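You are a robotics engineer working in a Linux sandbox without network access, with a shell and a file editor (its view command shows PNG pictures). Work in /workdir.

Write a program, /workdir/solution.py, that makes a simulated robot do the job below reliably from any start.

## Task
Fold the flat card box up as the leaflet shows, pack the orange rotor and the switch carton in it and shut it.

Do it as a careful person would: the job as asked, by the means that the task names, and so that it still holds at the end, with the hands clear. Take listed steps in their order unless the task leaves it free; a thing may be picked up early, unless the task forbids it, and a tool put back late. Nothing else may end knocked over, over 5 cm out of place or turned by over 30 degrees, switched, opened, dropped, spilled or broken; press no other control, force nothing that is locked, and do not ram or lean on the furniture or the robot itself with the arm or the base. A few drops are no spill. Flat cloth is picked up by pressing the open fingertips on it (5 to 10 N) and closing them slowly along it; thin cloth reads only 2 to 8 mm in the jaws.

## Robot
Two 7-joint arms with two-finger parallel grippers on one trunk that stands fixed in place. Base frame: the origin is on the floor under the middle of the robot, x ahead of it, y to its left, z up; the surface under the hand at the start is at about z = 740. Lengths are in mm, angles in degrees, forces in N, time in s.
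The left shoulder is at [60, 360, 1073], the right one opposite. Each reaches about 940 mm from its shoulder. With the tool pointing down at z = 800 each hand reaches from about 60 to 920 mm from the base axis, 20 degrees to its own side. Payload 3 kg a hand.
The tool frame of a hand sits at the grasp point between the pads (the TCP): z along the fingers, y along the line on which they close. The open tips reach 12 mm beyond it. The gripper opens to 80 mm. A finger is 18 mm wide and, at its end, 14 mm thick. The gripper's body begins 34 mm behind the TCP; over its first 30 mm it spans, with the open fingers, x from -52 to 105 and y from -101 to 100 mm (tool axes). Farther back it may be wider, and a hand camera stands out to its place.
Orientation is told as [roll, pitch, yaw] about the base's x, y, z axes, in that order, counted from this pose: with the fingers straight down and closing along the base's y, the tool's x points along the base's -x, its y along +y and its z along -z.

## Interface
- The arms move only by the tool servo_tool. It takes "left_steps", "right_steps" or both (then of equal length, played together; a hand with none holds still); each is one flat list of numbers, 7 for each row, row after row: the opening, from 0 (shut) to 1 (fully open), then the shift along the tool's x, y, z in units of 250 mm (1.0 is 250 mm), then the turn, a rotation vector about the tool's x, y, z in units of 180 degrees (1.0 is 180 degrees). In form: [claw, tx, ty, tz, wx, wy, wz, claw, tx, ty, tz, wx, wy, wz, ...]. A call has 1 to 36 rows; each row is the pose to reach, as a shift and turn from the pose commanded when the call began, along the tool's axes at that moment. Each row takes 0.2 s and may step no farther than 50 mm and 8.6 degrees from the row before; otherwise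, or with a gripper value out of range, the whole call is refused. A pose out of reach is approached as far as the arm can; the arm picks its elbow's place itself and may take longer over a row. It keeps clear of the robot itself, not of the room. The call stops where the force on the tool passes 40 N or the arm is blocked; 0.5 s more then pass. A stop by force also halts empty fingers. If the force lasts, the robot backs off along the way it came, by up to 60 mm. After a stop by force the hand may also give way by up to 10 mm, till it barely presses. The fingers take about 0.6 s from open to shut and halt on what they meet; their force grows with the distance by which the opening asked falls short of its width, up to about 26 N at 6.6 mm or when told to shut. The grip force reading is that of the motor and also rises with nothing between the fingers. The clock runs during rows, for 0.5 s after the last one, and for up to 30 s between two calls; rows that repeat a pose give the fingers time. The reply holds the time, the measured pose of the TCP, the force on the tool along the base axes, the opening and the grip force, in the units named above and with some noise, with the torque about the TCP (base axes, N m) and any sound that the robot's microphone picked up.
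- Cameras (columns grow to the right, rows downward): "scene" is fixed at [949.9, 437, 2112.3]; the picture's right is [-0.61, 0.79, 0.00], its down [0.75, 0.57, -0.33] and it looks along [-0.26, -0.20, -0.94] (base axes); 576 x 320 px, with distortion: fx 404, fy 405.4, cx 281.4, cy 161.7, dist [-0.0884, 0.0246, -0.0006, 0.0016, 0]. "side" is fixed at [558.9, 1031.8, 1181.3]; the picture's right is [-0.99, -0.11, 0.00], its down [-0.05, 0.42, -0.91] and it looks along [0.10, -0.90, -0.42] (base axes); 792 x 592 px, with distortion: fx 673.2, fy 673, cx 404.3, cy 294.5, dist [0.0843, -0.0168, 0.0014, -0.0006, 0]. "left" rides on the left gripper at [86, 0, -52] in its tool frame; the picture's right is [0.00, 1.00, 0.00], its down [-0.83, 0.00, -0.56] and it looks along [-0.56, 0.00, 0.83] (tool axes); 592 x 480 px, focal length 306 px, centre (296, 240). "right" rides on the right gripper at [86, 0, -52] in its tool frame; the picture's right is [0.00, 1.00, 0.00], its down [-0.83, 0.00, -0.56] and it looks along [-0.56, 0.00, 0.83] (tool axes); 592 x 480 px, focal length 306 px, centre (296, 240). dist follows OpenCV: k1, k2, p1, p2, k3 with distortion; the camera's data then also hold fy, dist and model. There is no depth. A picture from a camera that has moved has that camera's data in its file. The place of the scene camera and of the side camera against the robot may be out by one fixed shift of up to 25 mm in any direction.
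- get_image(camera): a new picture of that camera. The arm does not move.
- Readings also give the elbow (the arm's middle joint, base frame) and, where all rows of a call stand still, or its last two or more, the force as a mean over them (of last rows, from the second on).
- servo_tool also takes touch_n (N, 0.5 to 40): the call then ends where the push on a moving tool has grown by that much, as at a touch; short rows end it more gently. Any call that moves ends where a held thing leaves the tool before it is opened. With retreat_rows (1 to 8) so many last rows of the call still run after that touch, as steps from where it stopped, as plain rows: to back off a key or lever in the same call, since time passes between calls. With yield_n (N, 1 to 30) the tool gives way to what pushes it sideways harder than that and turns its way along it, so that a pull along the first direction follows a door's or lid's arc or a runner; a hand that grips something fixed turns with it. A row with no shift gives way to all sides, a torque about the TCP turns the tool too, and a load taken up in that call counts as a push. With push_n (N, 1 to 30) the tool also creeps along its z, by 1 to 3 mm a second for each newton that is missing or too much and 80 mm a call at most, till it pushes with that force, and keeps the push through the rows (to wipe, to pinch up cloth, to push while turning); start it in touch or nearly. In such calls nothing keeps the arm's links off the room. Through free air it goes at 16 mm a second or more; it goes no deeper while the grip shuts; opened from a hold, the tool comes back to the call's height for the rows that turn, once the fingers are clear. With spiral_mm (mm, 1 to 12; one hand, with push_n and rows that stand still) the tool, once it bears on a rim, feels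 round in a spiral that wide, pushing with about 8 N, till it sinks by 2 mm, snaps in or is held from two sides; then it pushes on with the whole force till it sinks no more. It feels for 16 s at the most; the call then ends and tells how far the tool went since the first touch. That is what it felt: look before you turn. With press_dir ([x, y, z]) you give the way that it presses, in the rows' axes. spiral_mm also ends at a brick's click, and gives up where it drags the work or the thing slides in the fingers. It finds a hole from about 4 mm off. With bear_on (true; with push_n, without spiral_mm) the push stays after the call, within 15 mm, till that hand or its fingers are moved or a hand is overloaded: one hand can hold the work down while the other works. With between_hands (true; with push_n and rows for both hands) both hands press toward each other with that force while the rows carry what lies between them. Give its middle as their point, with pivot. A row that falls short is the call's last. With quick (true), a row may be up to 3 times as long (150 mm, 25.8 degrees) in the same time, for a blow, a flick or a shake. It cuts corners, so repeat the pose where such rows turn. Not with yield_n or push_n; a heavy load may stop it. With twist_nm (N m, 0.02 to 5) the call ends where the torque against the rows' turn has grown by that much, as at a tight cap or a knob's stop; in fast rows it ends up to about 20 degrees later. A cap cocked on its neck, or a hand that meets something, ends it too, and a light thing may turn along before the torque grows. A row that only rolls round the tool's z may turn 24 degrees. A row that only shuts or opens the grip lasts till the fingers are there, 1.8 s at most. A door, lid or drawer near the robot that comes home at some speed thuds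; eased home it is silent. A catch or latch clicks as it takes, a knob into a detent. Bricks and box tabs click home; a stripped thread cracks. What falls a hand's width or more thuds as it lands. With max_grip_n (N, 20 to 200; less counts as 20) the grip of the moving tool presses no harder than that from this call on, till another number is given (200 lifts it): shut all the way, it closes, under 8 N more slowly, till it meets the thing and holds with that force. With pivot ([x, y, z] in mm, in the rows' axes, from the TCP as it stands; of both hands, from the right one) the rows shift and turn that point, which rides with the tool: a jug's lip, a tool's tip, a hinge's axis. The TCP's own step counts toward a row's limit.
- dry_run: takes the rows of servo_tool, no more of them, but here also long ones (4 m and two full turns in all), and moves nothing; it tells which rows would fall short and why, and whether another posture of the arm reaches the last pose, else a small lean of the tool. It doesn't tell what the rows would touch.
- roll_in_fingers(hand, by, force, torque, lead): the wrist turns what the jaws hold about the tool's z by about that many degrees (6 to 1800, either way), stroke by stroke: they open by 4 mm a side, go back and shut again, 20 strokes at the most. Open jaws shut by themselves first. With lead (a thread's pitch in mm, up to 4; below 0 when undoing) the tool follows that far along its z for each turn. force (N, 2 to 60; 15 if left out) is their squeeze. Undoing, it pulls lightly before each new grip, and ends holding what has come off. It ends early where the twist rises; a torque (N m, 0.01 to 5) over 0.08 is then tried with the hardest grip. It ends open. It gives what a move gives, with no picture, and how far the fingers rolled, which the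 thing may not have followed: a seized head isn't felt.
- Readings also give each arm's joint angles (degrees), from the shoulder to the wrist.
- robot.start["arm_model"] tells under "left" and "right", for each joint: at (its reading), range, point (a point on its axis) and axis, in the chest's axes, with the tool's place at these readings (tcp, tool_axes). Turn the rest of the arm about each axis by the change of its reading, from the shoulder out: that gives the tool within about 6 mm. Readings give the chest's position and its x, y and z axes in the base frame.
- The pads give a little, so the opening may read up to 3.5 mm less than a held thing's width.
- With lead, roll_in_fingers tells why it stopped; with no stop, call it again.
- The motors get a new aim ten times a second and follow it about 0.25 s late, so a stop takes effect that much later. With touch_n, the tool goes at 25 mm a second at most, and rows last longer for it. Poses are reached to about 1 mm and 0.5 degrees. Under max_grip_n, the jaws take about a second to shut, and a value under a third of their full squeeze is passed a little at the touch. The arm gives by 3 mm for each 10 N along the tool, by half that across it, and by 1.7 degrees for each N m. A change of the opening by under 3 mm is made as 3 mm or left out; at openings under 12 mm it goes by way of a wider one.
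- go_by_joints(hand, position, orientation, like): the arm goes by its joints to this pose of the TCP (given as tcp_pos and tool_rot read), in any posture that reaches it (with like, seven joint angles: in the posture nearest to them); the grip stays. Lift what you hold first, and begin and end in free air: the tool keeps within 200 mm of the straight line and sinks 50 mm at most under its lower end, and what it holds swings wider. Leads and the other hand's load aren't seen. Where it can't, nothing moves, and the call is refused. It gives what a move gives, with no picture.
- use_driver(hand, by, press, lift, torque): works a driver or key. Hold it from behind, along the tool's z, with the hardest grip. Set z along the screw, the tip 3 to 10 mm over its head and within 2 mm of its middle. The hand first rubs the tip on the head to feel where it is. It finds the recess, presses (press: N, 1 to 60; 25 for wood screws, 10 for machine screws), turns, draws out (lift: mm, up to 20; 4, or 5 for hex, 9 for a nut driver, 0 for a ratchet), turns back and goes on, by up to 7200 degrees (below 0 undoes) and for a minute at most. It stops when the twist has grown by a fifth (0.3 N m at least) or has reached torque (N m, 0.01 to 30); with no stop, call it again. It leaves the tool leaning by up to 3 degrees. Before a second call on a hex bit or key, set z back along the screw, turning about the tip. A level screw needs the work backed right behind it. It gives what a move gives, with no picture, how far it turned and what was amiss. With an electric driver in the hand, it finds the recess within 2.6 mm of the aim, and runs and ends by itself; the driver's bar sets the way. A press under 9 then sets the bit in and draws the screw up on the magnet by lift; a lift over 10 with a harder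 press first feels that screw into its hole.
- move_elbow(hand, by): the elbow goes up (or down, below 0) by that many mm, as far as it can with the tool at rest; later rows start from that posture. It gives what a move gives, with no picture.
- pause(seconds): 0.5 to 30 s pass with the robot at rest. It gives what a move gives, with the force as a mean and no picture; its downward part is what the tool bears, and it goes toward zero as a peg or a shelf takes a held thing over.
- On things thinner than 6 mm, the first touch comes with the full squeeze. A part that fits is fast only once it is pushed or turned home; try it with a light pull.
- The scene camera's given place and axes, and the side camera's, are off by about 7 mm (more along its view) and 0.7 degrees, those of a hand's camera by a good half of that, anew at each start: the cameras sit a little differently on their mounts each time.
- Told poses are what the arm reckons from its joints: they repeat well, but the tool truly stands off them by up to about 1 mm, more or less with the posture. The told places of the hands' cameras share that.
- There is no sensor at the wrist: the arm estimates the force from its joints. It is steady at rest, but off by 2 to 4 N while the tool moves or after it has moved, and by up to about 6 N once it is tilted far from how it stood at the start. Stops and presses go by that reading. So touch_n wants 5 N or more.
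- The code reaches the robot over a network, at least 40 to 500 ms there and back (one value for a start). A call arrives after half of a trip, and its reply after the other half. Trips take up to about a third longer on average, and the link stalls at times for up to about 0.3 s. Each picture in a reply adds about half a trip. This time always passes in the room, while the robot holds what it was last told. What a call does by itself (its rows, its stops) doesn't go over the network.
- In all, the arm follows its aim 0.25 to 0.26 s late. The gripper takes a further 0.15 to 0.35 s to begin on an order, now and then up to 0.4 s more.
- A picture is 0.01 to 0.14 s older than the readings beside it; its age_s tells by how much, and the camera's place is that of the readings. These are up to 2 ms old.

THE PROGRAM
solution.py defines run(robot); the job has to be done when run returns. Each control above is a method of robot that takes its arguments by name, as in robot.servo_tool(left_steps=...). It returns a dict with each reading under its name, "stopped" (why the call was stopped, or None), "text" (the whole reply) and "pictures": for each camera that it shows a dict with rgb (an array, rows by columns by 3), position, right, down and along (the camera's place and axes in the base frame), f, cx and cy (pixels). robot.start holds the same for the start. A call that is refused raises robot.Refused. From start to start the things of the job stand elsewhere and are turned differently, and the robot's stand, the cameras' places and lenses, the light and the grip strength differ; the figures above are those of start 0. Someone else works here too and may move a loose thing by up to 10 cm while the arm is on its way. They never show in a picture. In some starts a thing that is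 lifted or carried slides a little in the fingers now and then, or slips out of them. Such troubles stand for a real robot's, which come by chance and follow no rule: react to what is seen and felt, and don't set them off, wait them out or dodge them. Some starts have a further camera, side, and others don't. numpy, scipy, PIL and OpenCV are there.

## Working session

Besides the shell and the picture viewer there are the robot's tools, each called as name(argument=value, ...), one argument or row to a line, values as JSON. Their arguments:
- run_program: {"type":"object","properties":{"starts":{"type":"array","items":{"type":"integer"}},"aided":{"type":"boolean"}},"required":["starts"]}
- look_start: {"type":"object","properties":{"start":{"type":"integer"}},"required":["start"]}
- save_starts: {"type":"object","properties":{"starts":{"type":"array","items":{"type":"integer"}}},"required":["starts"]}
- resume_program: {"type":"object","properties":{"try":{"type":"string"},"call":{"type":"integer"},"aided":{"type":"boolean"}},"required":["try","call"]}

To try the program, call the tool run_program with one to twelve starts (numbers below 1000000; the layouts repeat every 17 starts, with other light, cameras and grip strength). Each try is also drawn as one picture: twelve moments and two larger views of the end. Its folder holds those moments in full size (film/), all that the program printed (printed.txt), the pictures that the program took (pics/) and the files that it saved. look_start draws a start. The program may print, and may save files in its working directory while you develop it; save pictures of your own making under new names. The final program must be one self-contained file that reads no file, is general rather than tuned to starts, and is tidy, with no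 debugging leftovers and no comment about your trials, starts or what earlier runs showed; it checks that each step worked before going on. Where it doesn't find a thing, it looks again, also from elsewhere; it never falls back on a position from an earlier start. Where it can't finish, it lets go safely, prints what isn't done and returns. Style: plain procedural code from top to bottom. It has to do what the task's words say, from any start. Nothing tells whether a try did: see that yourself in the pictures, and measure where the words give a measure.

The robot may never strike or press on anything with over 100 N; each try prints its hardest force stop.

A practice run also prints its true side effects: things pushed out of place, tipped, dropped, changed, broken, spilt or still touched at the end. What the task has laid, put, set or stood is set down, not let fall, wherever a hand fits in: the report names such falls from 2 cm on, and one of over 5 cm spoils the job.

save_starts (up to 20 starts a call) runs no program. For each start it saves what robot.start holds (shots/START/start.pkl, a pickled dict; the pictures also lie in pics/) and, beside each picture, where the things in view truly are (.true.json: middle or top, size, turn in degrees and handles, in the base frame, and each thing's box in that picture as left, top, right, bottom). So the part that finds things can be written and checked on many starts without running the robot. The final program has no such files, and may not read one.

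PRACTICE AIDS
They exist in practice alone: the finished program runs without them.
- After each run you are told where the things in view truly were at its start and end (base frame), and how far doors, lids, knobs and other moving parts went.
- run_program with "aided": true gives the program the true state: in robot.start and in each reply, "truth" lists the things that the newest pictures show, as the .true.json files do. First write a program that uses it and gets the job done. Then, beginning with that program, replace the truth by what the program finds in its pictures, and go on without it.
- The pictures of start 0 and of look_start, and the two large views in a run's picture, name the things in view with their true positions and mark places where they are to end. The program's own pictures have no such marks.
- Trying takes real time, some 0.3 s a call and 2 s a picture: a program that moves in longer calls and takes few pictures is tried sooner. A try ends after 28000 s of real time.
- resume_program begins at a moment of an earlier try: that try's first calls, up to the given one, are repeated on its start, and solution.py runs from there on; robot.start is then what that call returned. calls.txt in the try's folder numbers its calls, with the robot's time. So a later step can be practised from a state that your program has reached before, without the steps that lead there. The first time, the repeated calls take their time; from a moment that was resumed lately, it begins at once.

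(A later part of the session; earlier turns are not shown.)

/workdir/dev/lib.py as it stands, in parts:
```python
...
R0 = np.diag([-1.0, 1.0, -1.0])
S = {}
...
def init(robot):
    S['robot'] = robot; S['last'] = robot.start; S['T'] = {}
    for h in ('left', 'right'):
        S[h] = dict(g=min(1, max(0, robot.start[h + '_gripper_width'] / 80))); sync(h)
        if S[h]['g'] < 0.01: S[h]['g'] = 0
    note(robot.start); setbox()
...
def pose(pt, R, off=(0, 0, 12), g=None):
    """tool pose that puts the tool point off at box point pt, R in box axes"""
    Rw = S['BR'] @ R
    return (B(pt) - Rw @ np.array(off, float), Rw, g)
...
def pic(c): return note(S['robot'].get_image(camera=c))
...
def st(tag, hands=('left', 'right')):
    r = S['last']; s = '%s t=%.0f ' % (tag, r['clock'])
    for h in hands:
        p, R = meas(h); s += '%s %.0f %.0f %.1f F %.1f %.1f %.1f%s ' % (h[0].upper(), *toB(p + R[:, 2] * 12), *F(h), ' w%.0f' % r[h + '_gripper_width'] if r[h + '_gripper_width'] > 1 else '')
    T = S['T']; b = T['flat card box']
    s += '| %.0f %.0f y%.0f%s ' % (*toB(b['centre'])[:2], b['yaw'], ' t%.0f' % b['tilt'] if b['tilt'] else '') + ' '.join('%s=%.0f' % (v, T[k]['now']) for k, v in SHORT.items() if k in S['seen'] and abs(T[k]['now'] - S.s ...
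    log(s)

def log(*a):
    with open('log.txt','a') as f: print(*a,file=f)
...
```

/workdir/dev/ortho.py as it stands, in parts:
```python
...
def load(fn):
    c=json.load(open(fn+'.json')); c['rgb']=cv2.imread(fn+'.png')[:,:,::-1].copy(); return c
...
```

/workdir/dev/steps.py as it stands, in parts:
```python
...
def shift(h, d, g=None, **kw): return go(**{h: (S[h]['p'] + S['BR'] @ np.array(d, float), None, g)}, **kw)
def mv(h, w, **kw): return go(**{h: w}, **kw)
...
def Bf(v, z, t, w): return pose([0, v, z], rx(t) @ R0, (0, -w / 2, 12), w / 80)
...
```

View /workdir/dev/m.png

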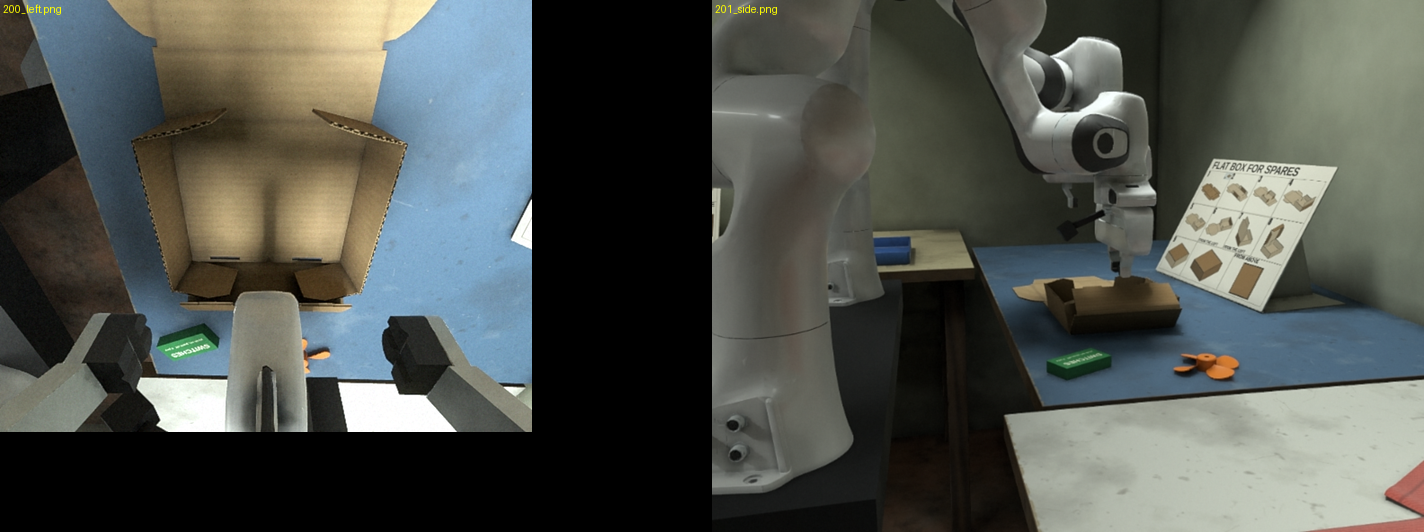

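```bash
cd /workdir; ls; ls runs | tail -5; cat dev/lib.py; cat dev/mk; cat dev/L
```

```text
dev
pics
runs
shots
solution.py
start0
023_start1
024_start1
025_start1
026_start1
027_start1
import numpy as np, cv2, json, pickle, time
from scipy.spatial.transform import Rotation as Rot
R0 = np.diag([-1.0, 1.0, -1.0])
S = {}
np.set_printoptions(precision=1, suppress=True, linewidth=200)
def rx(a): return Rot.from_euler('x', a, degrees=True).as_matrix()
def ry(a): return Rot.from_euler('y', a, degrees=True).as_matrix()
def rz(a): return Rot.from_euler('z', a, degrees=True).as_matrix()
def rpy2R(r): return Rot.from_euler('xyz', r, degrees=True).as_matrix() @ R0
def R2rpy(R): return Rot.from_matrix(R @ R0.T).as_euler('xyz', degrees=True)
def meas(h):
    r = S['last']; return np.array(r[h + '_tcp_pos'], float), rpy2R(r[h + '_tool_rot'])
def sync(h):
    S[h]['p'], S[h]['R'] = meas(h)
def init(robot):
    S['robot'] = robot; S['last'] = robot.start; S['T'] = {}
    for h in ('left', 'right'):
        S[h] = dict(g=min(1, max(0, robot.start[h + '_gripper_width'] / 80))); sync(h)
        if S[h]['g'] < 0.01: S[h]['g'] = 0
    note(robot.start); setbox()
def note(r):
    if 'left_tcp_pos' in r: S['last'] = r
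    for t in r.get('truth') or []: S['T'][t['name'].replace('flat card box ', '')] = t
    S['seen'] = [t['name'].replace('flat card box ', '') for t in r.get('truth') or []]
    return r
def setbox():
    T = S['T']; b = T['flat card box']; yaw = b['yaw']; c = np.array(b['centre'], float)
    ref = {'left side': (-91.5, 0), 'right side': (91.5, 0), 'front wall': (0, -86.5), 'back wall': (0, 86.5)}
    A = [(0, 0)] + [v for k, v in ref.items() if k in S['seen']]; Q = [c[:2]] + [T[k]['pivot'][:2] for k in ref if k in S['seen']]
    if len(A) >= 4:
        A = np.array(A, float); Q = np.array(Q, float); a = A - A.mean(0); q = Q - Q.mean(0)
        y = np.degrees(np.arctan2((a[:, 0] * q[:, 1] - a[:, 1] * q[:, 0]).sum(), (a * q).sum())); yaw = (y + yaw) / 2
        c = Q.mean(0) - rz(yaw)[:2, :2] @ A.mean(0)
    S['Bp'] = np.array([c[0], c[1], 740.0]); S['BR'] = rz(yaw)
def B(p): return S['Bp'] + S['BR'] @ np.array(p, float)
def toB(p): return S['BR'].T @ (np.array(p, float) - S['Bp'])
def pose(pt, R, off=(0, 0, 12), g=None):
    """tool pose that puts the tool point off at box point pt, R in box axes"""
    Rw = S['BR'] @ R
    return (B(pt) - Rw @ np.array(off, float), Rw, g)
class Halt(Exception): pass
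def go(left=None, right=None, step=40, rstep=8, hold=0, soft=False, **kw):
    W = {h: (w if isinstance(w, list) else [w]) for h, w in (('left', left), ('right', right)) if w is not None}
    n = max(len(w) for w in W.values())
    cur = {h: (S[h]['p'], S[h]['R'], S[h]['g']) for h in W}; seq = {h: [] for h in W}
    for i in range(n):
        seg = {}; m = 1
        for h, w in W.items():
            p0, Ra, g0 = cur[h]; p, R, g = w[min(i, len(w) - 1)]
            p = p0 if p is None else np.array(p, float); R = Ra if R is None else R; g = g0 if g is None else g
            rv = Rot.from_matrix(Ra.T @ R).as_rotvec(); seg[h] = (p0, Ra, p - p0, rv, g); cur[h] = (p, R, g)
            m = max(m, int(np.ceil(np.linalg.norm(p - p0) / step - 1e-6)), int(np.ceil(np.degrees(np.linalg.norm(rv)) / rstep - 1e-6)))
        for h, (p0, Ra, d, rv, g) in seg.items():
            seq[h] += [(p0 + d * k / m, Ra @ Rot.from_rotvec(rv * k / m).as_matrix(), g) for k in range(1, m + 1)]
    for h in W: seq[h] += [seq[h][-1]] * hold
    N = len(seq[h])
    for a in range(0, N, 36):
        args = {}
        for h in W:
            c = S[h]; rows = []
            for p, R, g in seq[h][a:a + 36]:
                rows += [g] + list(c['R'].T @ (p - c['p']) / 250) + list(Rot.from_matrix(c['R'].T @ R).as_rotvec() / np.pi)
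            args[h + '_steps'] = [float(x) for x in rows]
        r = note(S['robot'].servo_tool(**args, **kw))
        for h in W:
            S[h]['p'], S[h]['R'], S[h]['g'] = seq[h][a:a + 36][-1]
            if r['stopped'] or 'push_n' in kw or h + ' hand out of reach' in r['text']: sync(h)
        extra = [l for l in r['text'].split('\n') if not l.startswith(('left_', 'right_', 'chest', 'clock', 'left joints', 'right joints', 'stops so far'))]
        if extra: log('   >>', ' | '.join(extra).replace('the force on the tool changed by as much as was asked; the commanded pose now lies on the row'+chr(39)+'s line, as far along as the tool got','touch').replace(' hand out of reach, approached as far as the arm can','').replace('(the readings are from after the stop); the commanded pose is now the measured one','')[:160])
        if r['stopped']:
            for h in ('left', 'right'): sync(h)
        if r['stopped'] or 'out of reach' in r['text']:
            if 'held thing left' in r['text']: break
            if not soft and 'touch_n' not in kw: st('HALT'); raise Halt(r['stopped'] or 'reach')
            break
    return r
def pic(c): return note(S['robot'].get_image(camera=c))
SHORT = {'left side': 'Ls', 'right side': 'Rs', 'left front ear': 'LF', 'right front ear': 'RF', 'left back ear': 'LB', 'right back ear': 'RB', 'front wall': 'fw', 'wall top': 'wt', 'inner wall': 'iw', 'back wall': 'bw', 'lid': 'lid', 'lid flap': 'flap', 'left lid wing': 'Lw', 'right lid wing': 'Rw'}
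def st(tag, hands=('left', 'right')):
    r = S['last']; s = '%s t=%.0f ' % (tag, r['clock'])
    for h in hands:
        p, R = meas(h); s += '%s %.0f %.0f %.1f F %.1f %.1f %.1f%s ' % (h[0].upper(), *toB(p + R[:, 2] * 12), *F(h), ' w%.0f' % r[h + '_gripper_width'] if r[h + '_gripper_width'] > 1 else '')
    T = S['T']; b = T['flat card box']
    s += '| %.0f %.0f y%.0f%s ' % (*toB(b['centre'])[:2], b['yaw'], ' t%.0f' % b['tilt'] if b['tilt'] else '') + ' '.join('%s=%.0f' % (v, T[k]['now']) for k, v in SHORT.items() if k in S['seen'] and abs(T[k]['now'] - S.setdefault('shown', {}).get(k, 0)) > 0.9 and not S['shown'].update({k: T[k]['now']}))
    log(s)

def log(*a):
    with open('log.txt','a') as f: print(*a,file=f)
def F(h): return S['BR'].T @ np.array(S['last'][h + '_wrist_force'])
def ang(k): return S['T'][k]['now']

def dry(left=None, right=None):
    args = {}
    for h, w in (('left', left), ('right', right)):
        if w is None: continue
        c = S[h]; rows = []
        for p, R, g in w:
            rows += [c['g'] if g is None else g] + list(c['R'].T @ (p - c['p']) / 250) + list(Rot.from_matrix(c['R'].T @ R).as_rotvec() / np.pi)
        args[h + '_steps'] = [float(x) for x in rows]
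    return S['robot'].dry_run(**args)
#!/bin/bash
cd /workdir; cat dev/lib.py dev/steps.py > solution.py; cat >> solution.py
#!/bin/bash
d=$(ls -d /workdir/runs/* | tail -1); echo $d; cat $d/log.txt | sed 's/  */ /g; s/-0\.0/0/g'
```

```bash
cd /workdir; cat dev/steps.py; cat dev/mont.py; tail -40 solution.py
```

```text
U, V, Z = np.eye(3)
def LV(t): return rx(-t) @ rz(-90) @ R0
def RV(t): return rx(t) @ rz(90) @ R0
def cs(a): return np.cos(np.radians(a)), np.sin(np.radians(a))
def tare(h): S[h]['f0'] = np.array(S['last'][h + '_wrist_force'], float)
def Ft(h): return S['BR'].T @ (np.array(S['last'][h + '_wrist_force']) - S[h]['f0'])
def at(h, off):
    p, R = meas(h); return toB(p + R @ np.array(off, float))
def shift(h, d, g=None, **kw): return go(**{h: (S[h]['p'] + S['BR'] @ np.array(d, float), None, g)}, **kw)
def mv(h, w, **kw): return go(**{h: w}, **kw)
def press(h, pt, R, off, n, g=None):
    pt = np.array(pt, float)
    mv(h, pose(pt + 6 * Z, R, off, g), step=20, hold=2); tare(h)
    mv(h, pose(pt - n / 6 * Z - n / 14 * U, R, off), step=3, hold=1)
    for i in range(4):
        f = Ft(h)
        if abs(f[2] - n) < 3: break
        shift(h, [0, 0, np.clip((f[2] - n) / 3.4, -3, 3)], step=2, hold=1)


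H2 = ('left', 'right')
OTHER = {'left': 'right', 'right': 'left'}
SG = {'left': 1, 'right': -1}
def VC(h, t): return LV(t) if h == 'left' else RV(t)
def toward(R, d, y): return y * np.sign(R[:, 1] @ d)
def both(ps, **kw): return go(**{h: [p[h] for p in ps] for h in H2}, **kw)
def hold(h, u, v, n=26, z=60):
    R = VC(h, 20)
    mv(h, pose([u, v, z], R, (9, 0, 12), 1))
    press(h, [u, v, 3], R, (9, 0, 12), n); st('hold', [h])
def rise(h, z=100):
    p = S[h]['p'].copy(); p[2] = 740 + z; mv(h, (p, None, None))
def side_pose(h, u, z, v=20, g=None):
    R = VC(h, 20); s = SG[h]
    return pose([s * u, s * v, z], R, (9, toward(R, -s * U, 12), 12), g)
def lift_side(h):
    s = SG[h]; o = OTHER[h]
    go(**{o: pose([-s * 10, -s * 45, 90], VC(o, 20), (9, 0, 12), 1), h: side_pose(h, 149, 90, g=0)})
    hold(o, -s * 10, -s * 45); setbox()
    mv(h, side_pose(h, 148, 6), step=20, hold=2); tare(h)
    u, z = 148, 1
    mv(h, side_pose(h, u, z), step=3, hold=1)
    for i in range(12):
        f = Ft(h)
        if s * f[0] > 9 and i > 2: break
        z = max(-1.5, z + np.clip((f[2] - 2.5) / 4, -0.7, 2)); u -= 3
        mv(h, side_pose(h, u, z), step=1.5, hold=1)
    st('eng u%.0f z%.1f' % (u, z)); pre = 145 - u
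    def P(a):
        c, sn = cs(a)
        return side_pose(h, 91.5 + 53.5 * c + 1.5 * sn - pre * np.interp(a, [0, 30, 70], [1, 1, 0.6]), z + 53.5 * sn - np.interp(a, [30, 70], [0, 3]))
    mv(h, [P(a) for a in (2, 4, 7, 10, 14, 18, 22, 26, 30, 35, 40, 45, 50, 55, 60, 65)], hold=1); st('a65')
    shift(h, [s * 35, 0, 3], step=6); st('rel', [h])
    rise(o); rise(h)
def squeeze_sides(top=136):
    setbox()
    def Q(a, r=43):
        c, s = cs(a)
        if a <= 90: u, z = 91.5 + 53.5 * c + 1.5 * s, 1.5 + 53.5 * s - 1.5 * c - (53.5 - r)
        else: u, z = 91.5 + r * c + 1.5 * s, 1.5 + r * s - 1.5 * c
        return {h: side_pose(h, u - np.interp(a, [30, 60], [0, 2]), z, g=0) for h in H2}
    go(**{h: side_pose(h, 152, 90, g=0) for h in H2})
    go(**{h: side_pose(h, 152, 17) for h in H2}, step=25)
    go(**{h: side_pose(h, 140, 17) for h in H2}, step=4); st('q0')
    for aa in (range(35, 61, 5), range(65, 91, 5), range(95, 121, 5), range(124, top + 1, 4)):
        both([Q(a) for a in aa], hold=1); st('q%d' % aa[-1])
    note(S['robot'].pause(seconds=3))
    both([Q(a) for a in range(top - 6, 89, -8)])
    go(**{h: side_pose(h, 125, 46) for h in H2}, step=8); st('qrel')
    go(**{h: side_pose(h, 125, 110) for h in H2})
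def fold_ear(h, s):
    e = SG[h]; R = VC(h, 0); z = 21; w = 56
    def at_(du, dv, w, z=z):
        """middle of the jaws du inside the side's plane, dv beyond the ear's crease"""
        return pose([s * (91.5 - du), e * (83 + dv), z], R, g=w / 80)
    mv(h, at_(4, 46, w, 90)); mv(h, at_(4, 46, w), step=25)
    def Bp(b, rho=46):
        c, sn = cs(b); return at_(rho * sn + w / 2 + 7, rho * c, w)
    for bb in (range(-20, 41, 10), range(50, 101, 10)):
        mv(h, [Bp(b) for b in bb], hold=1); st(' b%d' % bb[-1], [h])
    mv(h, [at_(42 + w / 2 + 7, 66, w), at_(42 - w / 2 - 7, 66, w)], step=20); st(' swap', [h])
    mv(h, [at_(42 - w / 2 - 7, 40, w), at_(40 - w / 2, 10, w), at_(38 - w / 2, -10, w), at_(32 - w / 2, -22, w)], step=8, hold=1); st(' in', [h])
    mv(h, at_(12, -28, 40), hold=2)
    mv(h, at_(10, -30, 23), hold=4); st(' pinch', [h])
    mv(h, at_(10, -28, 46), hold=3)
    mv(h, [at_(10, -10, 46), at_(10, 40, 46)], step=10); st(' out', [h])
    rise(h, 90)

def creep(h, P, n, d0, want, zmin=-1.5, step=3):
    """P(d, z): pose with the finger d outside the edge; n: outward direction"""
    mv(h, P(d0, 6), step=20, hold=2); tare(h)
    d, z = d0, 1
    mv(h, P(d, z), step=3, hold=1)
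    for i in range(12):
        f = Ft(h)
        if f @ n > want and d < -2: break
        z = max(zmin, z + np.clip((f[2] - 2.5) / 4, -0.7, 2)); d -= step
        mv(h, P(d, z), step=1.5, hold=1)
    st('eng d%.0f z%.1f' % (d, z)); return d, z
def A(v, z, t=0, w=0): return pose([0, v, z], rx(t) @ R0, (0, w / 2 + (14 if w else 12), 12), w / 80)
def Bf(v, z, t, w): return pose([0, v, z], rx(t) @ R0, (0, -w / 2, 12), w / 80)
def chain(t1, t2, t3, r):
    a = np.cumsum([t1, t2, t3]); c, s = cs(a)
    return -86.5 - c @ [53.1, 6.9, r] - 1.5 * s[2], 1.5 + s @ [53.1, 6.9, r] - 1.5 * c[2]
def hold_ears(n=22):
    h = 'left'; R = LV(15); P = lambda z, w: pose([0, 87, z], R, g=w / 80)
    mv(h, P(100, 80)); mv(h, P(68, 80), step=20, hold=2); tare(h)
    z = 55
    mv(h, P(z, 80), step=2, hold=1); st('ears', [h])
    for w in (74, 68, 62, 56, 52):
        z += np.clip((Ft(h)[2] - 14) / 3.4, -3, 2)
        mv(h, P(z, w), step=1.5, hold=3); st(' draw', [h])
    for i in range(5):
        f = Ft(h)
        if abs(f[2] - n) < 3: break
        shift(h, [-0.5 if i == 0 else 0, 0, np.clip((f[2] - n) / 3.4, -4, 3)], step=1.5, hold=1); st(' press', [h])
def front0():
    h = 'right'
    go(left=pose([0, 87, 110], LV(15), g=1), right=A(-202, 100))
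    hold_ears(); setbox()
    return creep(h, lambda d, z: A(-198 - d, z, -2), -V, 4, 6, step=2)
def front1(d, z):
    h = 'right'; R = ['right']
    def lift(t, pre, dz, lean):
        v, zz = chain(t, .5 * t, .5 * t, 51.5)
        return A(v + pre, zz + dz, lean)
    mv(h, [lift(t, -d, z, -2 if t < 17 else 0) for t in (1, 2, 4, 6, 8, 10, 12, 14, 16, 19, 22, 25, 28, 31, 34)], hold=1); st('t34', R)
    mv(h, [lift(t, -d * (t - 10) / 24, z, 0) for t in (30, 26, 22, 18, 14, 10)] + [A(-208, 22, 0)], hold=1); st('back', R)
    mv(h, [A(-208, 5, 0), A(-198, 6, 0), A(-194, 10, 0)], step=5, hold=1); st('re', R)
    for tt in ([10, 13, 16, 20, 24], [28, 32, 36, 40, 43, 46]):
        mv(h, [lift(t, 3, -12, min(8, t / 3)) for t in tt], hold=1); st('t%d' % tt[-1], R)
    if ang('front wall') < 25: raise Halt('lost')
def front2():
    h = 'right'; R = ['right']; W = 42
    o = np.array([-85.5, 54.6])
    def C(psi, r): return o + r * np.array(cs(psi)) + 1.5 * np.array(cs(psi + 90))
    mv(h, [A(-115, 92, 8, w) for w in (0, 7, 14, 21, 28, 35, W) for k in range(2)], step=8, hold=2); st('opened', R)
    mv(h, [A(-100, 96, 10, W), A(*C(80, 43), 12, W)], step=8, hold=1); st('r80', R)
    mv(h, [A(*C(65, 43), 16, W), A(*C(45, 43), 22, W)], step=5, hold=1); st('psi45', R)
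    mv(h, A(*C(25, 45), 26, W), step=5, hold=1); st('psi25', R)
    for v, zz, t, w in ((-90, 46, 20, W), (-89, 43, 14, W), (-88.5, 37, 8, W), (-88, 30, 4, 38), (-88, 24, 0, 30), (-88, 20, 0, 22), (-88, 18, 0, 14), (-88, 20, 0, 0)):
        if w == 0: mv(h, pose([0, -83, 18], R0, g=0), hold=5)
        else: mv(h, Bf(v, zz, t, w), step=3, hold=2)
        st('B z%d w%d' % (zz, w), R)
    pic('side')
    mv(h, pose([0, -83, 18], R0, g=.4), hold=5); st('open', R); rise(h, 110); st('up', R)
import sys
from PIL import Image, ImageDraw
import os
args=sys.argv[1:]
rot=False; cols=3; sc=1.0
while args[0].startswith('-'):
    a=args.pop(0)
    if a=='-r': rot=True
    elif a=='-c': cols=int(args.pop(0))
    elif a=='-s': sc=float(args.pop(0))
ims=[Image.open(a).convert('RGB') for a in args]
if rot: ims=[i.rotate(180) for i in ims]
ims=[i.resize((int(i.width*sc),int(i.height*sc)),Image.LANCZOS) for i in ims]
W=max(i.width for i in ims);H=max(i.height for i in ims)
cols=min(cols,len(ims))
m=Image.new('RGB',(W*cols,H*((len(ims)+cols-1)//cols)))
for j,i in enumerate(ims):
    ImageDraw.Draw(i).text((3,3),os.path.basename(args[j]),fill=(255,255,0))
    m.paste(i,((j%cols)*W,(j//cols)*H))
m.save('/workdir/dev/m.png')
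    h = 'right'
    go(left=pose([0, 87, 110], LV(15), g=1), right=A(-202, 100))
    hold_ears(); setbox()
    return creep(h, lambda d, z: A(-198 - d, z, -2), -V, 4, 6, step=2)
def front1(d, z):
    h = 'right'; R = ['right']
    def lift(t, pre, dz, lean):
        v, zz = chain(t, .5 * t, .5 * t, 51.5)
        return A(v + pre, zz + dz, lean)
    mv(h, [lift(t, -d, z, -2 if t < 17 else 0) for t in (1, 2, 4, 6, 8, 10, 12, 14, 16, 19, 22, 25, 28, 31, 34)], hold=1); st('t34', R)
    mv(h, [lift(t, -d * (t - 10) / 24, z, 0) for t in (30, 26, 22, 18, 14, 10)] + [A(-208, 22, 0)], hold=1); st('back', R)
    mv(h, [A(-208, 5, 0), A(-198, 6, 0), A(-194, 10, 0)], step=5, hold=1); st('re', R)
    for tt in ([10, 13, 16, 20, 24], [28, 32, 36, 40, 43, 46]):
        mv(h, [lift(t, 3, -12, min(8, t / 3)) for t in tt], hold=1); st('t%d' % tt[-1], R)
    if ang('front wall') < 25: raise Halt('lost')
def front2():
    h = 'right'; R = ['right']; W = 42
    o = np.array([-85.5, 54.6])
    def C(psi, r): return o + r * np.array(cs(psi)) + 1.5 * np.array(cs(psi + 90))
    mv(h, [A(-115, 92, 8, w) for w in (0, 7, 14, 21, 28, 35, W) for k in range(2)], step=8, hold=2); st('opened', R)
    mv(h, [A(-100, 96, 10, W), A(*C(80, 43), 12, W)], step=8, hold=1); st('r80', R)
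    mv(h, [A(*C(65, 43), 16, W), A(*C(45, 43), 22, W)], step=5, hold=1); st('psi45', R)
    mv(h, A(*C(25, 45), 26, W), step=5, hold=1); st('psi25', R)
    for v, zz, t, w in ((-90, 46, 20, W), (-89, 43, 14, W), (-88.5, 37, 8, W), (-88, 30, 4, 38), (-88, 24, 0, 30), (-88, 20, 0, 22), (-88, 18, 0, 14), (-88, 20, 0, 0)):
        if w == 0: mv(h, pose([0, -83, 18], R0, g=0), hold=5)
        else: mv(h, Bf(v, zz, t, w), step=3, hold=2)
        st('B z%d w%d' % (zz, w), R)
    pic('side')
    mv(h, pose([0, -83, 18], R0, g=.4), hold=5); st('open', R); rise(h, 110); st('up', R)
def run(robot):
    init(robot); h='right'; R=[h]
    try:
        shift('left', [0,0,-3], step=1.5, hold=1); st('a')
        mv(h, Bf(-88, 18, 0, 16), step=3, hold=2); st('w16', R)
        mv(h, pose([0, -82, 18], R0, g=0), hold=5); st('shut', R); log(S['last']['text'][-300:])
        mv(h, pose([0, -83, 18], R0, g=.4), hold=5); st('open', R); rise(h, 110); st('up', R)
        rise('left', 130); note(robot.pause(seconds=5))
        mv('left', pose([0, 60, 200], LV(0), g=1)); pic('left')
        pic('side'); st('end')
    except Halt as e: log('halt', e)
```

```bash
cd /workdir; dev/L; ls runs/027_start1 runs/027_start1/pics runs/026_start1/pics; cat runs/026_start1/log.txt; python3 -c "
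import json
t=json.load(open('shots/1/pics/000_scene.true.json')) if False else None
"; ls shots/1 shots/1/pics; ls pics | head -30; ls dev
```

```text
/workdir/runs/027_start1
a t=306 L 2 88 45.1 F -2.3 4.0 11.3 w50 R 1 -77 23.4 F 2.1 -1.1 2.9 w22 | -0 -0 y2 Ls=91 Rs=90 LF=90 RF=90 LB=83 RB=82 fw=89 wt=93 iw=65
w16 t=308 R 1 -78 22.4 F -1.8 -0.5 12.8 w20 | -0 -0 y2 fw=90 wt=91 iw=69
shut t=310 R 1 -78 22.5 F 0.9 2.0 11.3 w19 | -0 -0 y2 wt=85 iw=77
.8
right_finger_force: 37.5
right_joint angles: [49.4, 37.1, -11.9, 115.0, 15.6, 28.9, 24.4]
right_elbow: [238.9, -177.2, 1276.0]
right joints allow a turn about the tool's z of: [80.0, -280.0]
chest position: [-0.3, 0.1, 1073.0]
chest axes: [[1.0, 0.0, 0.0004], [0.0, 1.0, 0.0], [0004, 0.0, 1.0]]
open t=312 R -1 -82 16.4 F 0.1 3.4 -0.3 w32 | -0 -0 y2 fw=89 wt=90 iw=71
up t=314 R -0 -82 96.7 F 0.6 -0.3 -0.9 w32 | 2 -9 y2 t6 Rs=91 LF=88 RF=88 LB=78 RB=77 fw=52 wt=57 iw=41 bw=6
end t=323 L 0 60 197.4 F 1.6 1.8 1.1 w80 R -0 -81 96.7 F 0.1 -0.5 -0.5 w32 | 1 -10 y2 Ls=80 Rs=78 LF=85 RF=84 LB=76 RB=75 bw=-0
runs/027_start1:
calls.txt
film
film.png
log.txt
pics
printed.txt
solution.py

runs/027_start1/pics:
200_left.json
200_left.png
201_side.json
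201_side.png
opened t=286 R -0 -149 85.2 F 2.0 -1.2 1.4 w42 | 0 -0 y2 Ls=91 Rs=90 LF=88 RF=88 LB=82 RB=82 fw=63 wt=18 iw=5
r80 t=288 R -0 -113 87.6 F 2.6 -2.3 1.2 w42 | 0 -0 y2 LF=89 RF=89 fw=86
psi45 t=290 R 0 -89 71.7 F 1.9 -5.0 2.6 w42 | 0 -0 y2 fw=90 wt=36 iw=12
psi25 t=292 R 0 -77 59.3 F 0.1 -4.3 4.0 w42 | 0 -0 y2 wt=57 iw=11
B z46 w42 t=294 R 0 -70 53.5 F 1.3 -1.8 4.2 w42 | 0 -0 y2 wt=73
B z43 w42 t=296 R 0 -67 47.8 F 1.7 -0.5 2.8 w42 | 0 -0 y2 wt=86
B z37 w42 t=298 R 0 -67 40.5 F 2.0 -3.1 5.1 w42 | 0 -0 y2 wt=98
B z30 w38 t=301 R 1 -69 32.5 F 2.8 -3.5 6.0 w38 | 0 -0 y2 iw=27
B z24 w30 t=302 R 1 -73 25.7 F 1.9 -3.9 6.8 w29 | 0 -0 y2 wt=99 iw=46
   >> stopped in row 4 (right hand): the held thing left the tool; the commanded pose is now the measured one
HALT t=305 L 2 89 46.4 F -1.6 2.8 6.4 w51 R 1 -77 23.7 F 1.3 -4.7 2.8 w19 | 0 1 y2 Rs=89 LB=84 RB=83 fw=89 wt=90 iw=73
halt stopped in row 4 (right hand): the held thing left the tool; the commanded pose is now the measured one
shots/1:
pics
start.pkl

shots/1/pics:
000_left.json
000_left.png
000_left.true.json
000_right.json
000_right.png
000_right.true.json
000_scene.json
000_scene.png
000_scene.true.json
000_side.json
000_side.png
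000_side.true.json
L
lay.py
lib.py
m.png
m0.png
m1.png
mk
mont.py
ortho.py
steps.py
summ.pyls: cannot access 'runs/026_start1/pics': No such file or directory
```

View /workdir/start0/pics/000_side.png

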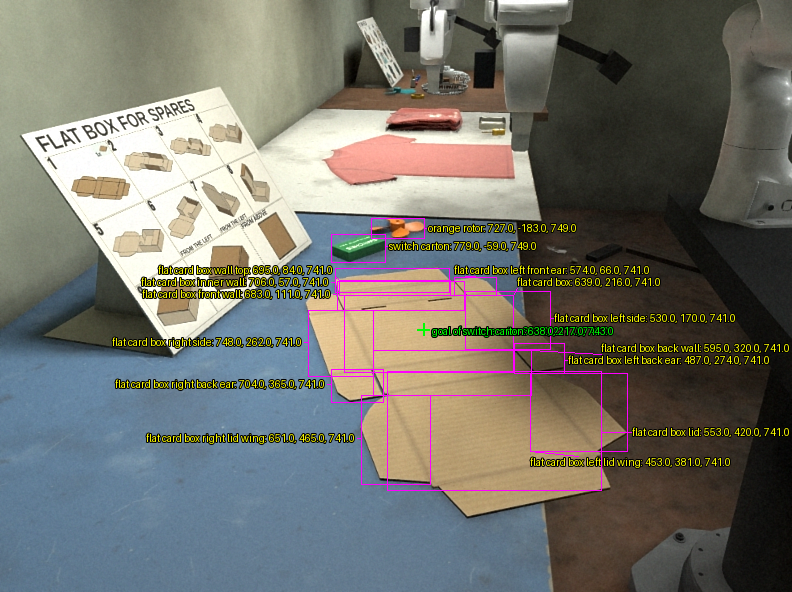

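```bash
cd /workdir; python3 -c "
import json
t=json.load(open('shots/1/pics/000_scene.true.json'))
for x in (t if isinstance(t,list) else t['things']): print(x)
"; tail -15 runs/027_start1/calls.txt; cat runs/027_start1/printed.txt | head
```

```text
{'name': 'flat card box', 'centre': [599.0, 76.0, 741.0], 'size': [183.0, 173.0, 3.0], 'yaw': 0.0, 'tilt': 0, 'foot_top_z': [740.0, 743.0], 'box': [257, 185, 317, 249]}
{'name': 'orange rotor', 'centre': [602.0, -228.0, 749.0], 'size': [101.0, 101.0, 19.0], 'yaw': -91.0, 'tilt': 0, 'foot_top_z': [740.0, 759.0], 'box': [172, 193, 205, 227]}
{'name': 'flat card box inside', 'top': [599.0, 77.0, 743.0], 'size': [156.0, 136.0], 'yaw': 0.0}
{'name': 'switch carton', 'centre': [424.0, -190.0, 749.0], 'size': [85.0, 45.0, 18.0], 'yaw': -151.0, 'tilt': 0, 'foot_top_z': [740.0, 758.0], 'box': [197, 142, 220, 171]}
{'name': 'flat card box left side', 'centre': [481.0, 76.0, 741.0], 'moves': 'turns', 'axis': [0.0, 1.0, 0.0], 'pivot': [508.0, 76.0, 741.0], 'now': 0.0, 'shut_open': [90.0, 0.0], 'box': [263, 169, 317, 188]}
{'name': 'flat card box inner wall', 'centre': [598.0, -97.0, 741.0], 'handles': [[598.0, -115.0, 741.0]], 'moves': 'turns', 'axis': [-1.0, 0.0, 0.0], 'pivot': [599.0, -71.0, 741.0], 'now': -0.0, 'shut_open': [90.0, 0.0], 'box': [219, 185, 243, 242]}
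{'name': 'flat card box left back ear', 'centre': [482.0, 189.0, 741.0], 'handles': [[492.0, 211.0, 741.0]], 'moves': 'turns', 'axis': [1.0, 0.0, 0.0], 'pivot': [481.0, 159.0, 741.0], 'now': 0.0, 'shut_open': [90.0, 0.0], 'box': [316, 173, 335, 188]}
{'name': 'flat card box back wall', 'centre': [600.0, 189.0, 741.0], 'moves': 'turns', 'axis': [1.0, 0.0, 0.0], 'pivot': [600.0, 162.0, 741.0], 'now': -0.0, 'shut_open': [90.0, 0.0], 'box': [315, 188, 334, 250]}
{'name': 'flat card box wall top', 'centre': [599.0, -68.0, 741.0], 'moves': 'turns', 'axis': [-1.0, 0.0, 0.0], 'pivot': [599.0, -64.0, 741.0], 'now': -0.0, 'shut_open': [90.0, 0.0], 'box': [236, 185, 245, 242]}
{'name': 'flat card box left front ear', 'centre': [481.0, -36.0, 741.0], 'handles': [[491.0, -59.0, 741.0]], 'moves': 'turns', 'axis': [-1.0, 0.0, 0.0], 'pivot': [480.0, -7.0, 741.0], 'now': -0.0, 'shut_open': [90.0, 0.0], 'box': [244, 169, 265, 184]}
{'name': 'flat card box front wall', 'centre': [599.0, -38.0, 741.0], 'moves': 'turns', 'axis': [-1.0, 0.0, 0.0], 'pivot': [599.0, -11.0, 741.0], 'now': -0.0, 'shut_open': [90.0, 0.0], 'box': [238, 184, 262, 245]}
{'name': 'flat card box left lid wing', 'centre': [493.0, 301.0, 741.0], 'handles': [[476.0, 313.0, 741.0]], 'moves': 'turns', 'axis': [0.0, 1.0, 0.0], 'pivot': [513.0, 297.0, 741.0], 'now': 0.0, 'shut_open': [90.0, 0.0], 'box': [336, 178, 383, 194]}
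{'name': 'flat card box right side', 'centre': [717.0, 75.0, 741.0], 'moves': 'turns', 'axis': [0.0, -1.0, 0.0], 'pivot': [691.0, 75.0, 741.0], 'now': 0.0, 'shut_open': [90.0, 0.0], 'box': [256, 245, 314, 267]}
{'name': 'flat card box lid', 'centre': [600.0, 297.0, 741.0], 'moves': 'turns', 'axis': [1.0, 0.0, 0.0], 'pivot': [600.0, 215.0, 741.0], 'now': 0.0, 'shut_open': [90.0, 0.0], 'box': [333, 191, 389, 251]}
{'name': 'flat card box right back ear', 'centre': [718.0, 188.0, 741.0], 'handles': [[714.0, 210.0, 741.0]], 'moves': 'turns', 'axis': [1.0, 0.0, 0.0], 'pivot': [718.0, 158.0, 741.0], 'now': 0.0, 'shut_open': [90.0, 0.0], 'box': [314, 249, 334, 267]}
{'name': 'flat card box right front ear', 'centre': [717.0, -38.0, 741.0], 'handles': [[712.0, -60.0, 741.0]], 'moves': 'turns', 'axis': [-1.0, 0.0, 0.0], 'pivot': [718.0, -8.0, 741.0], 'now': -0.0, 'shut_open': [90.0, 0.0], 'box': [236, 244, 258, 262]}
143 296.1 s servo_tool
144 298.1 s servo_tool
145 300.6 s servo_tool
146 302.5 s servo_tool
147 304.7 s servo_tool
148 306.4 s servo_tool
149 308.1 s servo_tool
150 310.3 s servo_tool
151 312.5 s servo_tool
152 314.0 s servo_tool
153 315.5 s servo_tool
154 321.6 s pause
155 323.1 s servo_tool
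156 323.6 s get_image
157 324.3 s get_image
```

View /workdir/runs/027_start1/film.png

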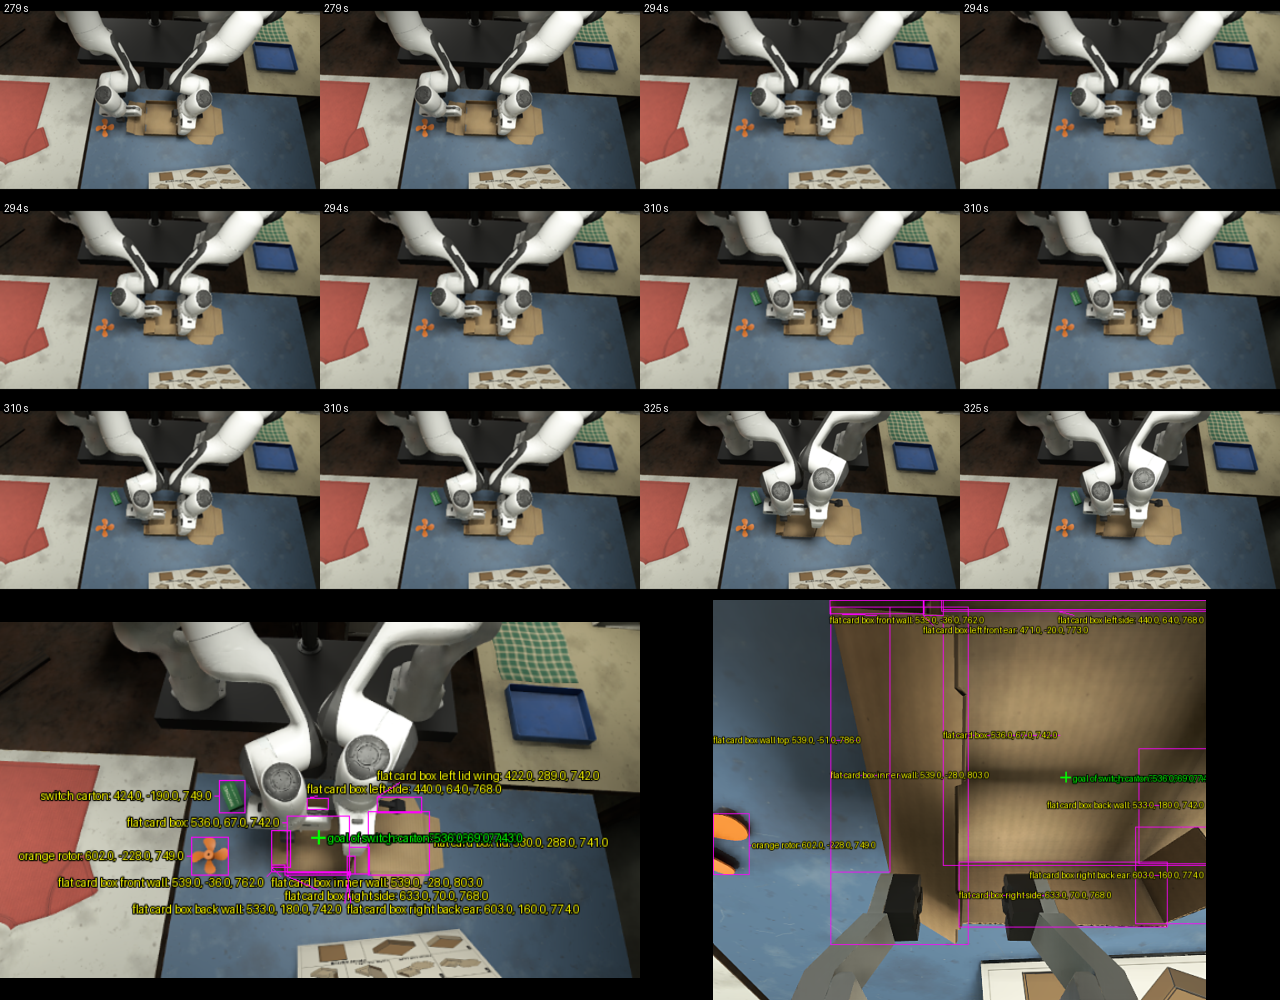

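```bash
cd /workdir; dev/mk <<'E'
def run(robot):
    init(robot); h='right'; R=[h]
    def snd():
        t=S['last']['text']; log('ff', S['last']['right_finger_force'], [l for l in t.split('\n') if 'sound' in l or 'click' in l or 'hear' in l])
    try:
        shift('left', [0,0,-4], step=1.5, hold=1); st('a')
        mv(h, Bf(-88, 22, 0, 27), step=3, hold=3); st('w27', R)
        mv(h, Bf(-88, 11, 0, 27), step=3, hold=2); st('down', R)
        mv(h, Bf(-88, 14, 0, 27), step=3, hold=2); st('up', R); pic('side'); pic('right')
        for w,z in ((22,15),(17,16),(13,17)):
            mv(h, Bf(-88, z, 0, w), step=3, hold=4); st('w%d'%w, R); snd()
        for z in (17,19,21):
            mv(h, pose([0, -83, z], R0, g=0), hold=4); st('shut', R); snd()
        pic('side'); pic('right')
    except Halt as e: log('halt', e)
E
```

```text
(no output)
```

resume_program(
  try="026_start1",
  call=147,
  aided=true,
)

```text
start 1: the program ran to its end; ended at 329 s after 14 calls; force stops 0; side effects: spares front is still touched; spares inner is still touched; spares right back ear is still touched; spares left back ear is still touched; picture: runs/028_start1/film.png
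truly, at the start (base frame, mm): flat card box middle [599.0, 76.0, 741.0], turned 0.0 degrees; orange rotor middle [602.0, -228.0, 749.0], turned -91.0 degrees; flat card box inside top [599.0, 77.0, 743.0], turned 0.0 degrees; switch carton middle [424.0, -190.0, 749.0], turned -151.0 degrees; flat card box left side middle [481.0, 76.0, 741.0], turned to 0.0 degrees (shut 90.0, open 0.0); flat card box inner wall middle [598.0, -97.0, 741.0], turned to -0.0 degrees (shut 90.0, open 0.0); flat card box left back ear middle [482.0, 189.0, 741.0], turned to 0.0 degrees (shut 90.0, open 0.0); flat card box back wall middle [600.0, 189.0, 741.0], turned to -0.0 degrees (shut 90.0, open 0.0); flat card box wall top middle [599.0, -68.0, 741.0], turned to -0.0 degrees (shut 90.0, open 0.0); flat card box left front ear middle [481.0, -36.0, 741.0], turned to -0.0 degrees (shut 90.0, open 0.0); flat card box front wall middle [599.0, -38.0, 741.0], turned to -0.0 degrees (shut 90.0, open 0.0); flat card box left lid wing middle [493.0, 301.0, 741.0], turned to 0.0 degrees (shut 90.0, open 0.0); flat card box right side middle [717.0, 75.0, 741.0], turned to 0.0 degrees (shut 90.0, open 0.0); flat card box lid middle [600.0, 297.0, 741.0], turned to 0.0 degrees (shut 90.0, open 0.0); flat card box right back ear middle [718.0, 188.0, 741.0], turned to 0.0 degrees (shut 90.0, open 0.0); flat card box right front ear middle [717.0, -38.0, 741.0], turned to -0.0 degrees (shut 90.0, open 0.0)
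truly, at the end (base frame, mm): flat card box middle [536.0, 77.0, 744.0], turned 1.0 degrees; orange rotor middle [602.0, -228.0, 749.0], turned -91.0 degrees; flat card box inside top [536.0, 79.0, 746.0], turned 1.0 degrees; switch carton middle [424.0, -190.0, 749.0], turned -151.0 degrees; flat card box front wall middle [538.0, -8.0, 773.0], turned to 90.0 degrees (shut 90.0, open 0.0); flat card box inner wall middle [538.0, -2.0, 776.0], turned to 111.5 degrees (shut 90.0, open 0.0); flat card box wall top middle [538.0, -4.0, 801.0], turned to 68.6 degrees (shut 90.0, open 0.0); flat card box back wall middle [533.0, 190.0, 741.0], turned to 1.7 degrees (shut 90.0, open 0.0); flat card box right back ear middle [596.0, 166.0, 767.0], turned to 82.7 degrees (shut 90.0, open 0.0); flat card box left back ear middle [472.0, 162.0, 767.0], turned to 84.3 degrees (shut 90.0, open 0.0); flat card box left side middle [445.0, 76.0, 771.0], turned to 91.5 degrees (shut 90.0, open 0.0); flat card box right side middle [627.0, 80.0, 771.0], turned to 91.2 degrees (shut 90.0, open 0.0); flat card box lid middle [530.0, 298.0, 741.0], turned to -0.0 degrees (shut 90.0, open 0.0); flat card box right lid wing middle [638.0, 305.0, 742.0], turned to 0.1 degrees (shut 90.0, open 0.0); flat card box left lid wing middle [423.0, 299.0, 742.0], turned to 0.1 degrees (shut 90.0, open 0.0); flat card box lid flap middle [528.0, 402.0, 742.0], turned to 0.0 degrees (shut 90.0, open 0.0)
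truly, parts that move: flat card box left side turns from 90 (shut) to 0 (open) degrees: 0 at the start, 0 to 91.5 on the way, 91.5 at the end; flat card box inner wall turns from 90 (shut) to 0 (open) degrees: -0 at the start, -0 to 111.5 on the way, 111.5 at the end; flat card box left back ear turns from 90 (shut) to 0 (open) degrees: 0 at the start, 0 to 84.3 on the way, 84.3 at the end; flat card box back wall turns from 90 (shut) to 0 (open) degrees: -0 at the start, -0 to 1.7 on the way, 1.7 at the end; flat card box wall top turns from 90 (shut) to 0 (open) degrees: -0 at the start, -0 to 97 on the way, 68.6 at the end; flat card box left front ear turns from 90 (shut) to 0 (open) degrees: -0 at the start, -0 to -0 on the way, -0 at the end; flat card box front wall turns from 90 (shut) to 0 (open) degrees: -0 at the start, -0 to 90.4 on the way, 90 at the end; flat card box left lid wing turns from 90 (shut) to 0 (open) degrees: 0 at the start, 0 to 0.1 on the way, 0.1 at the end
```

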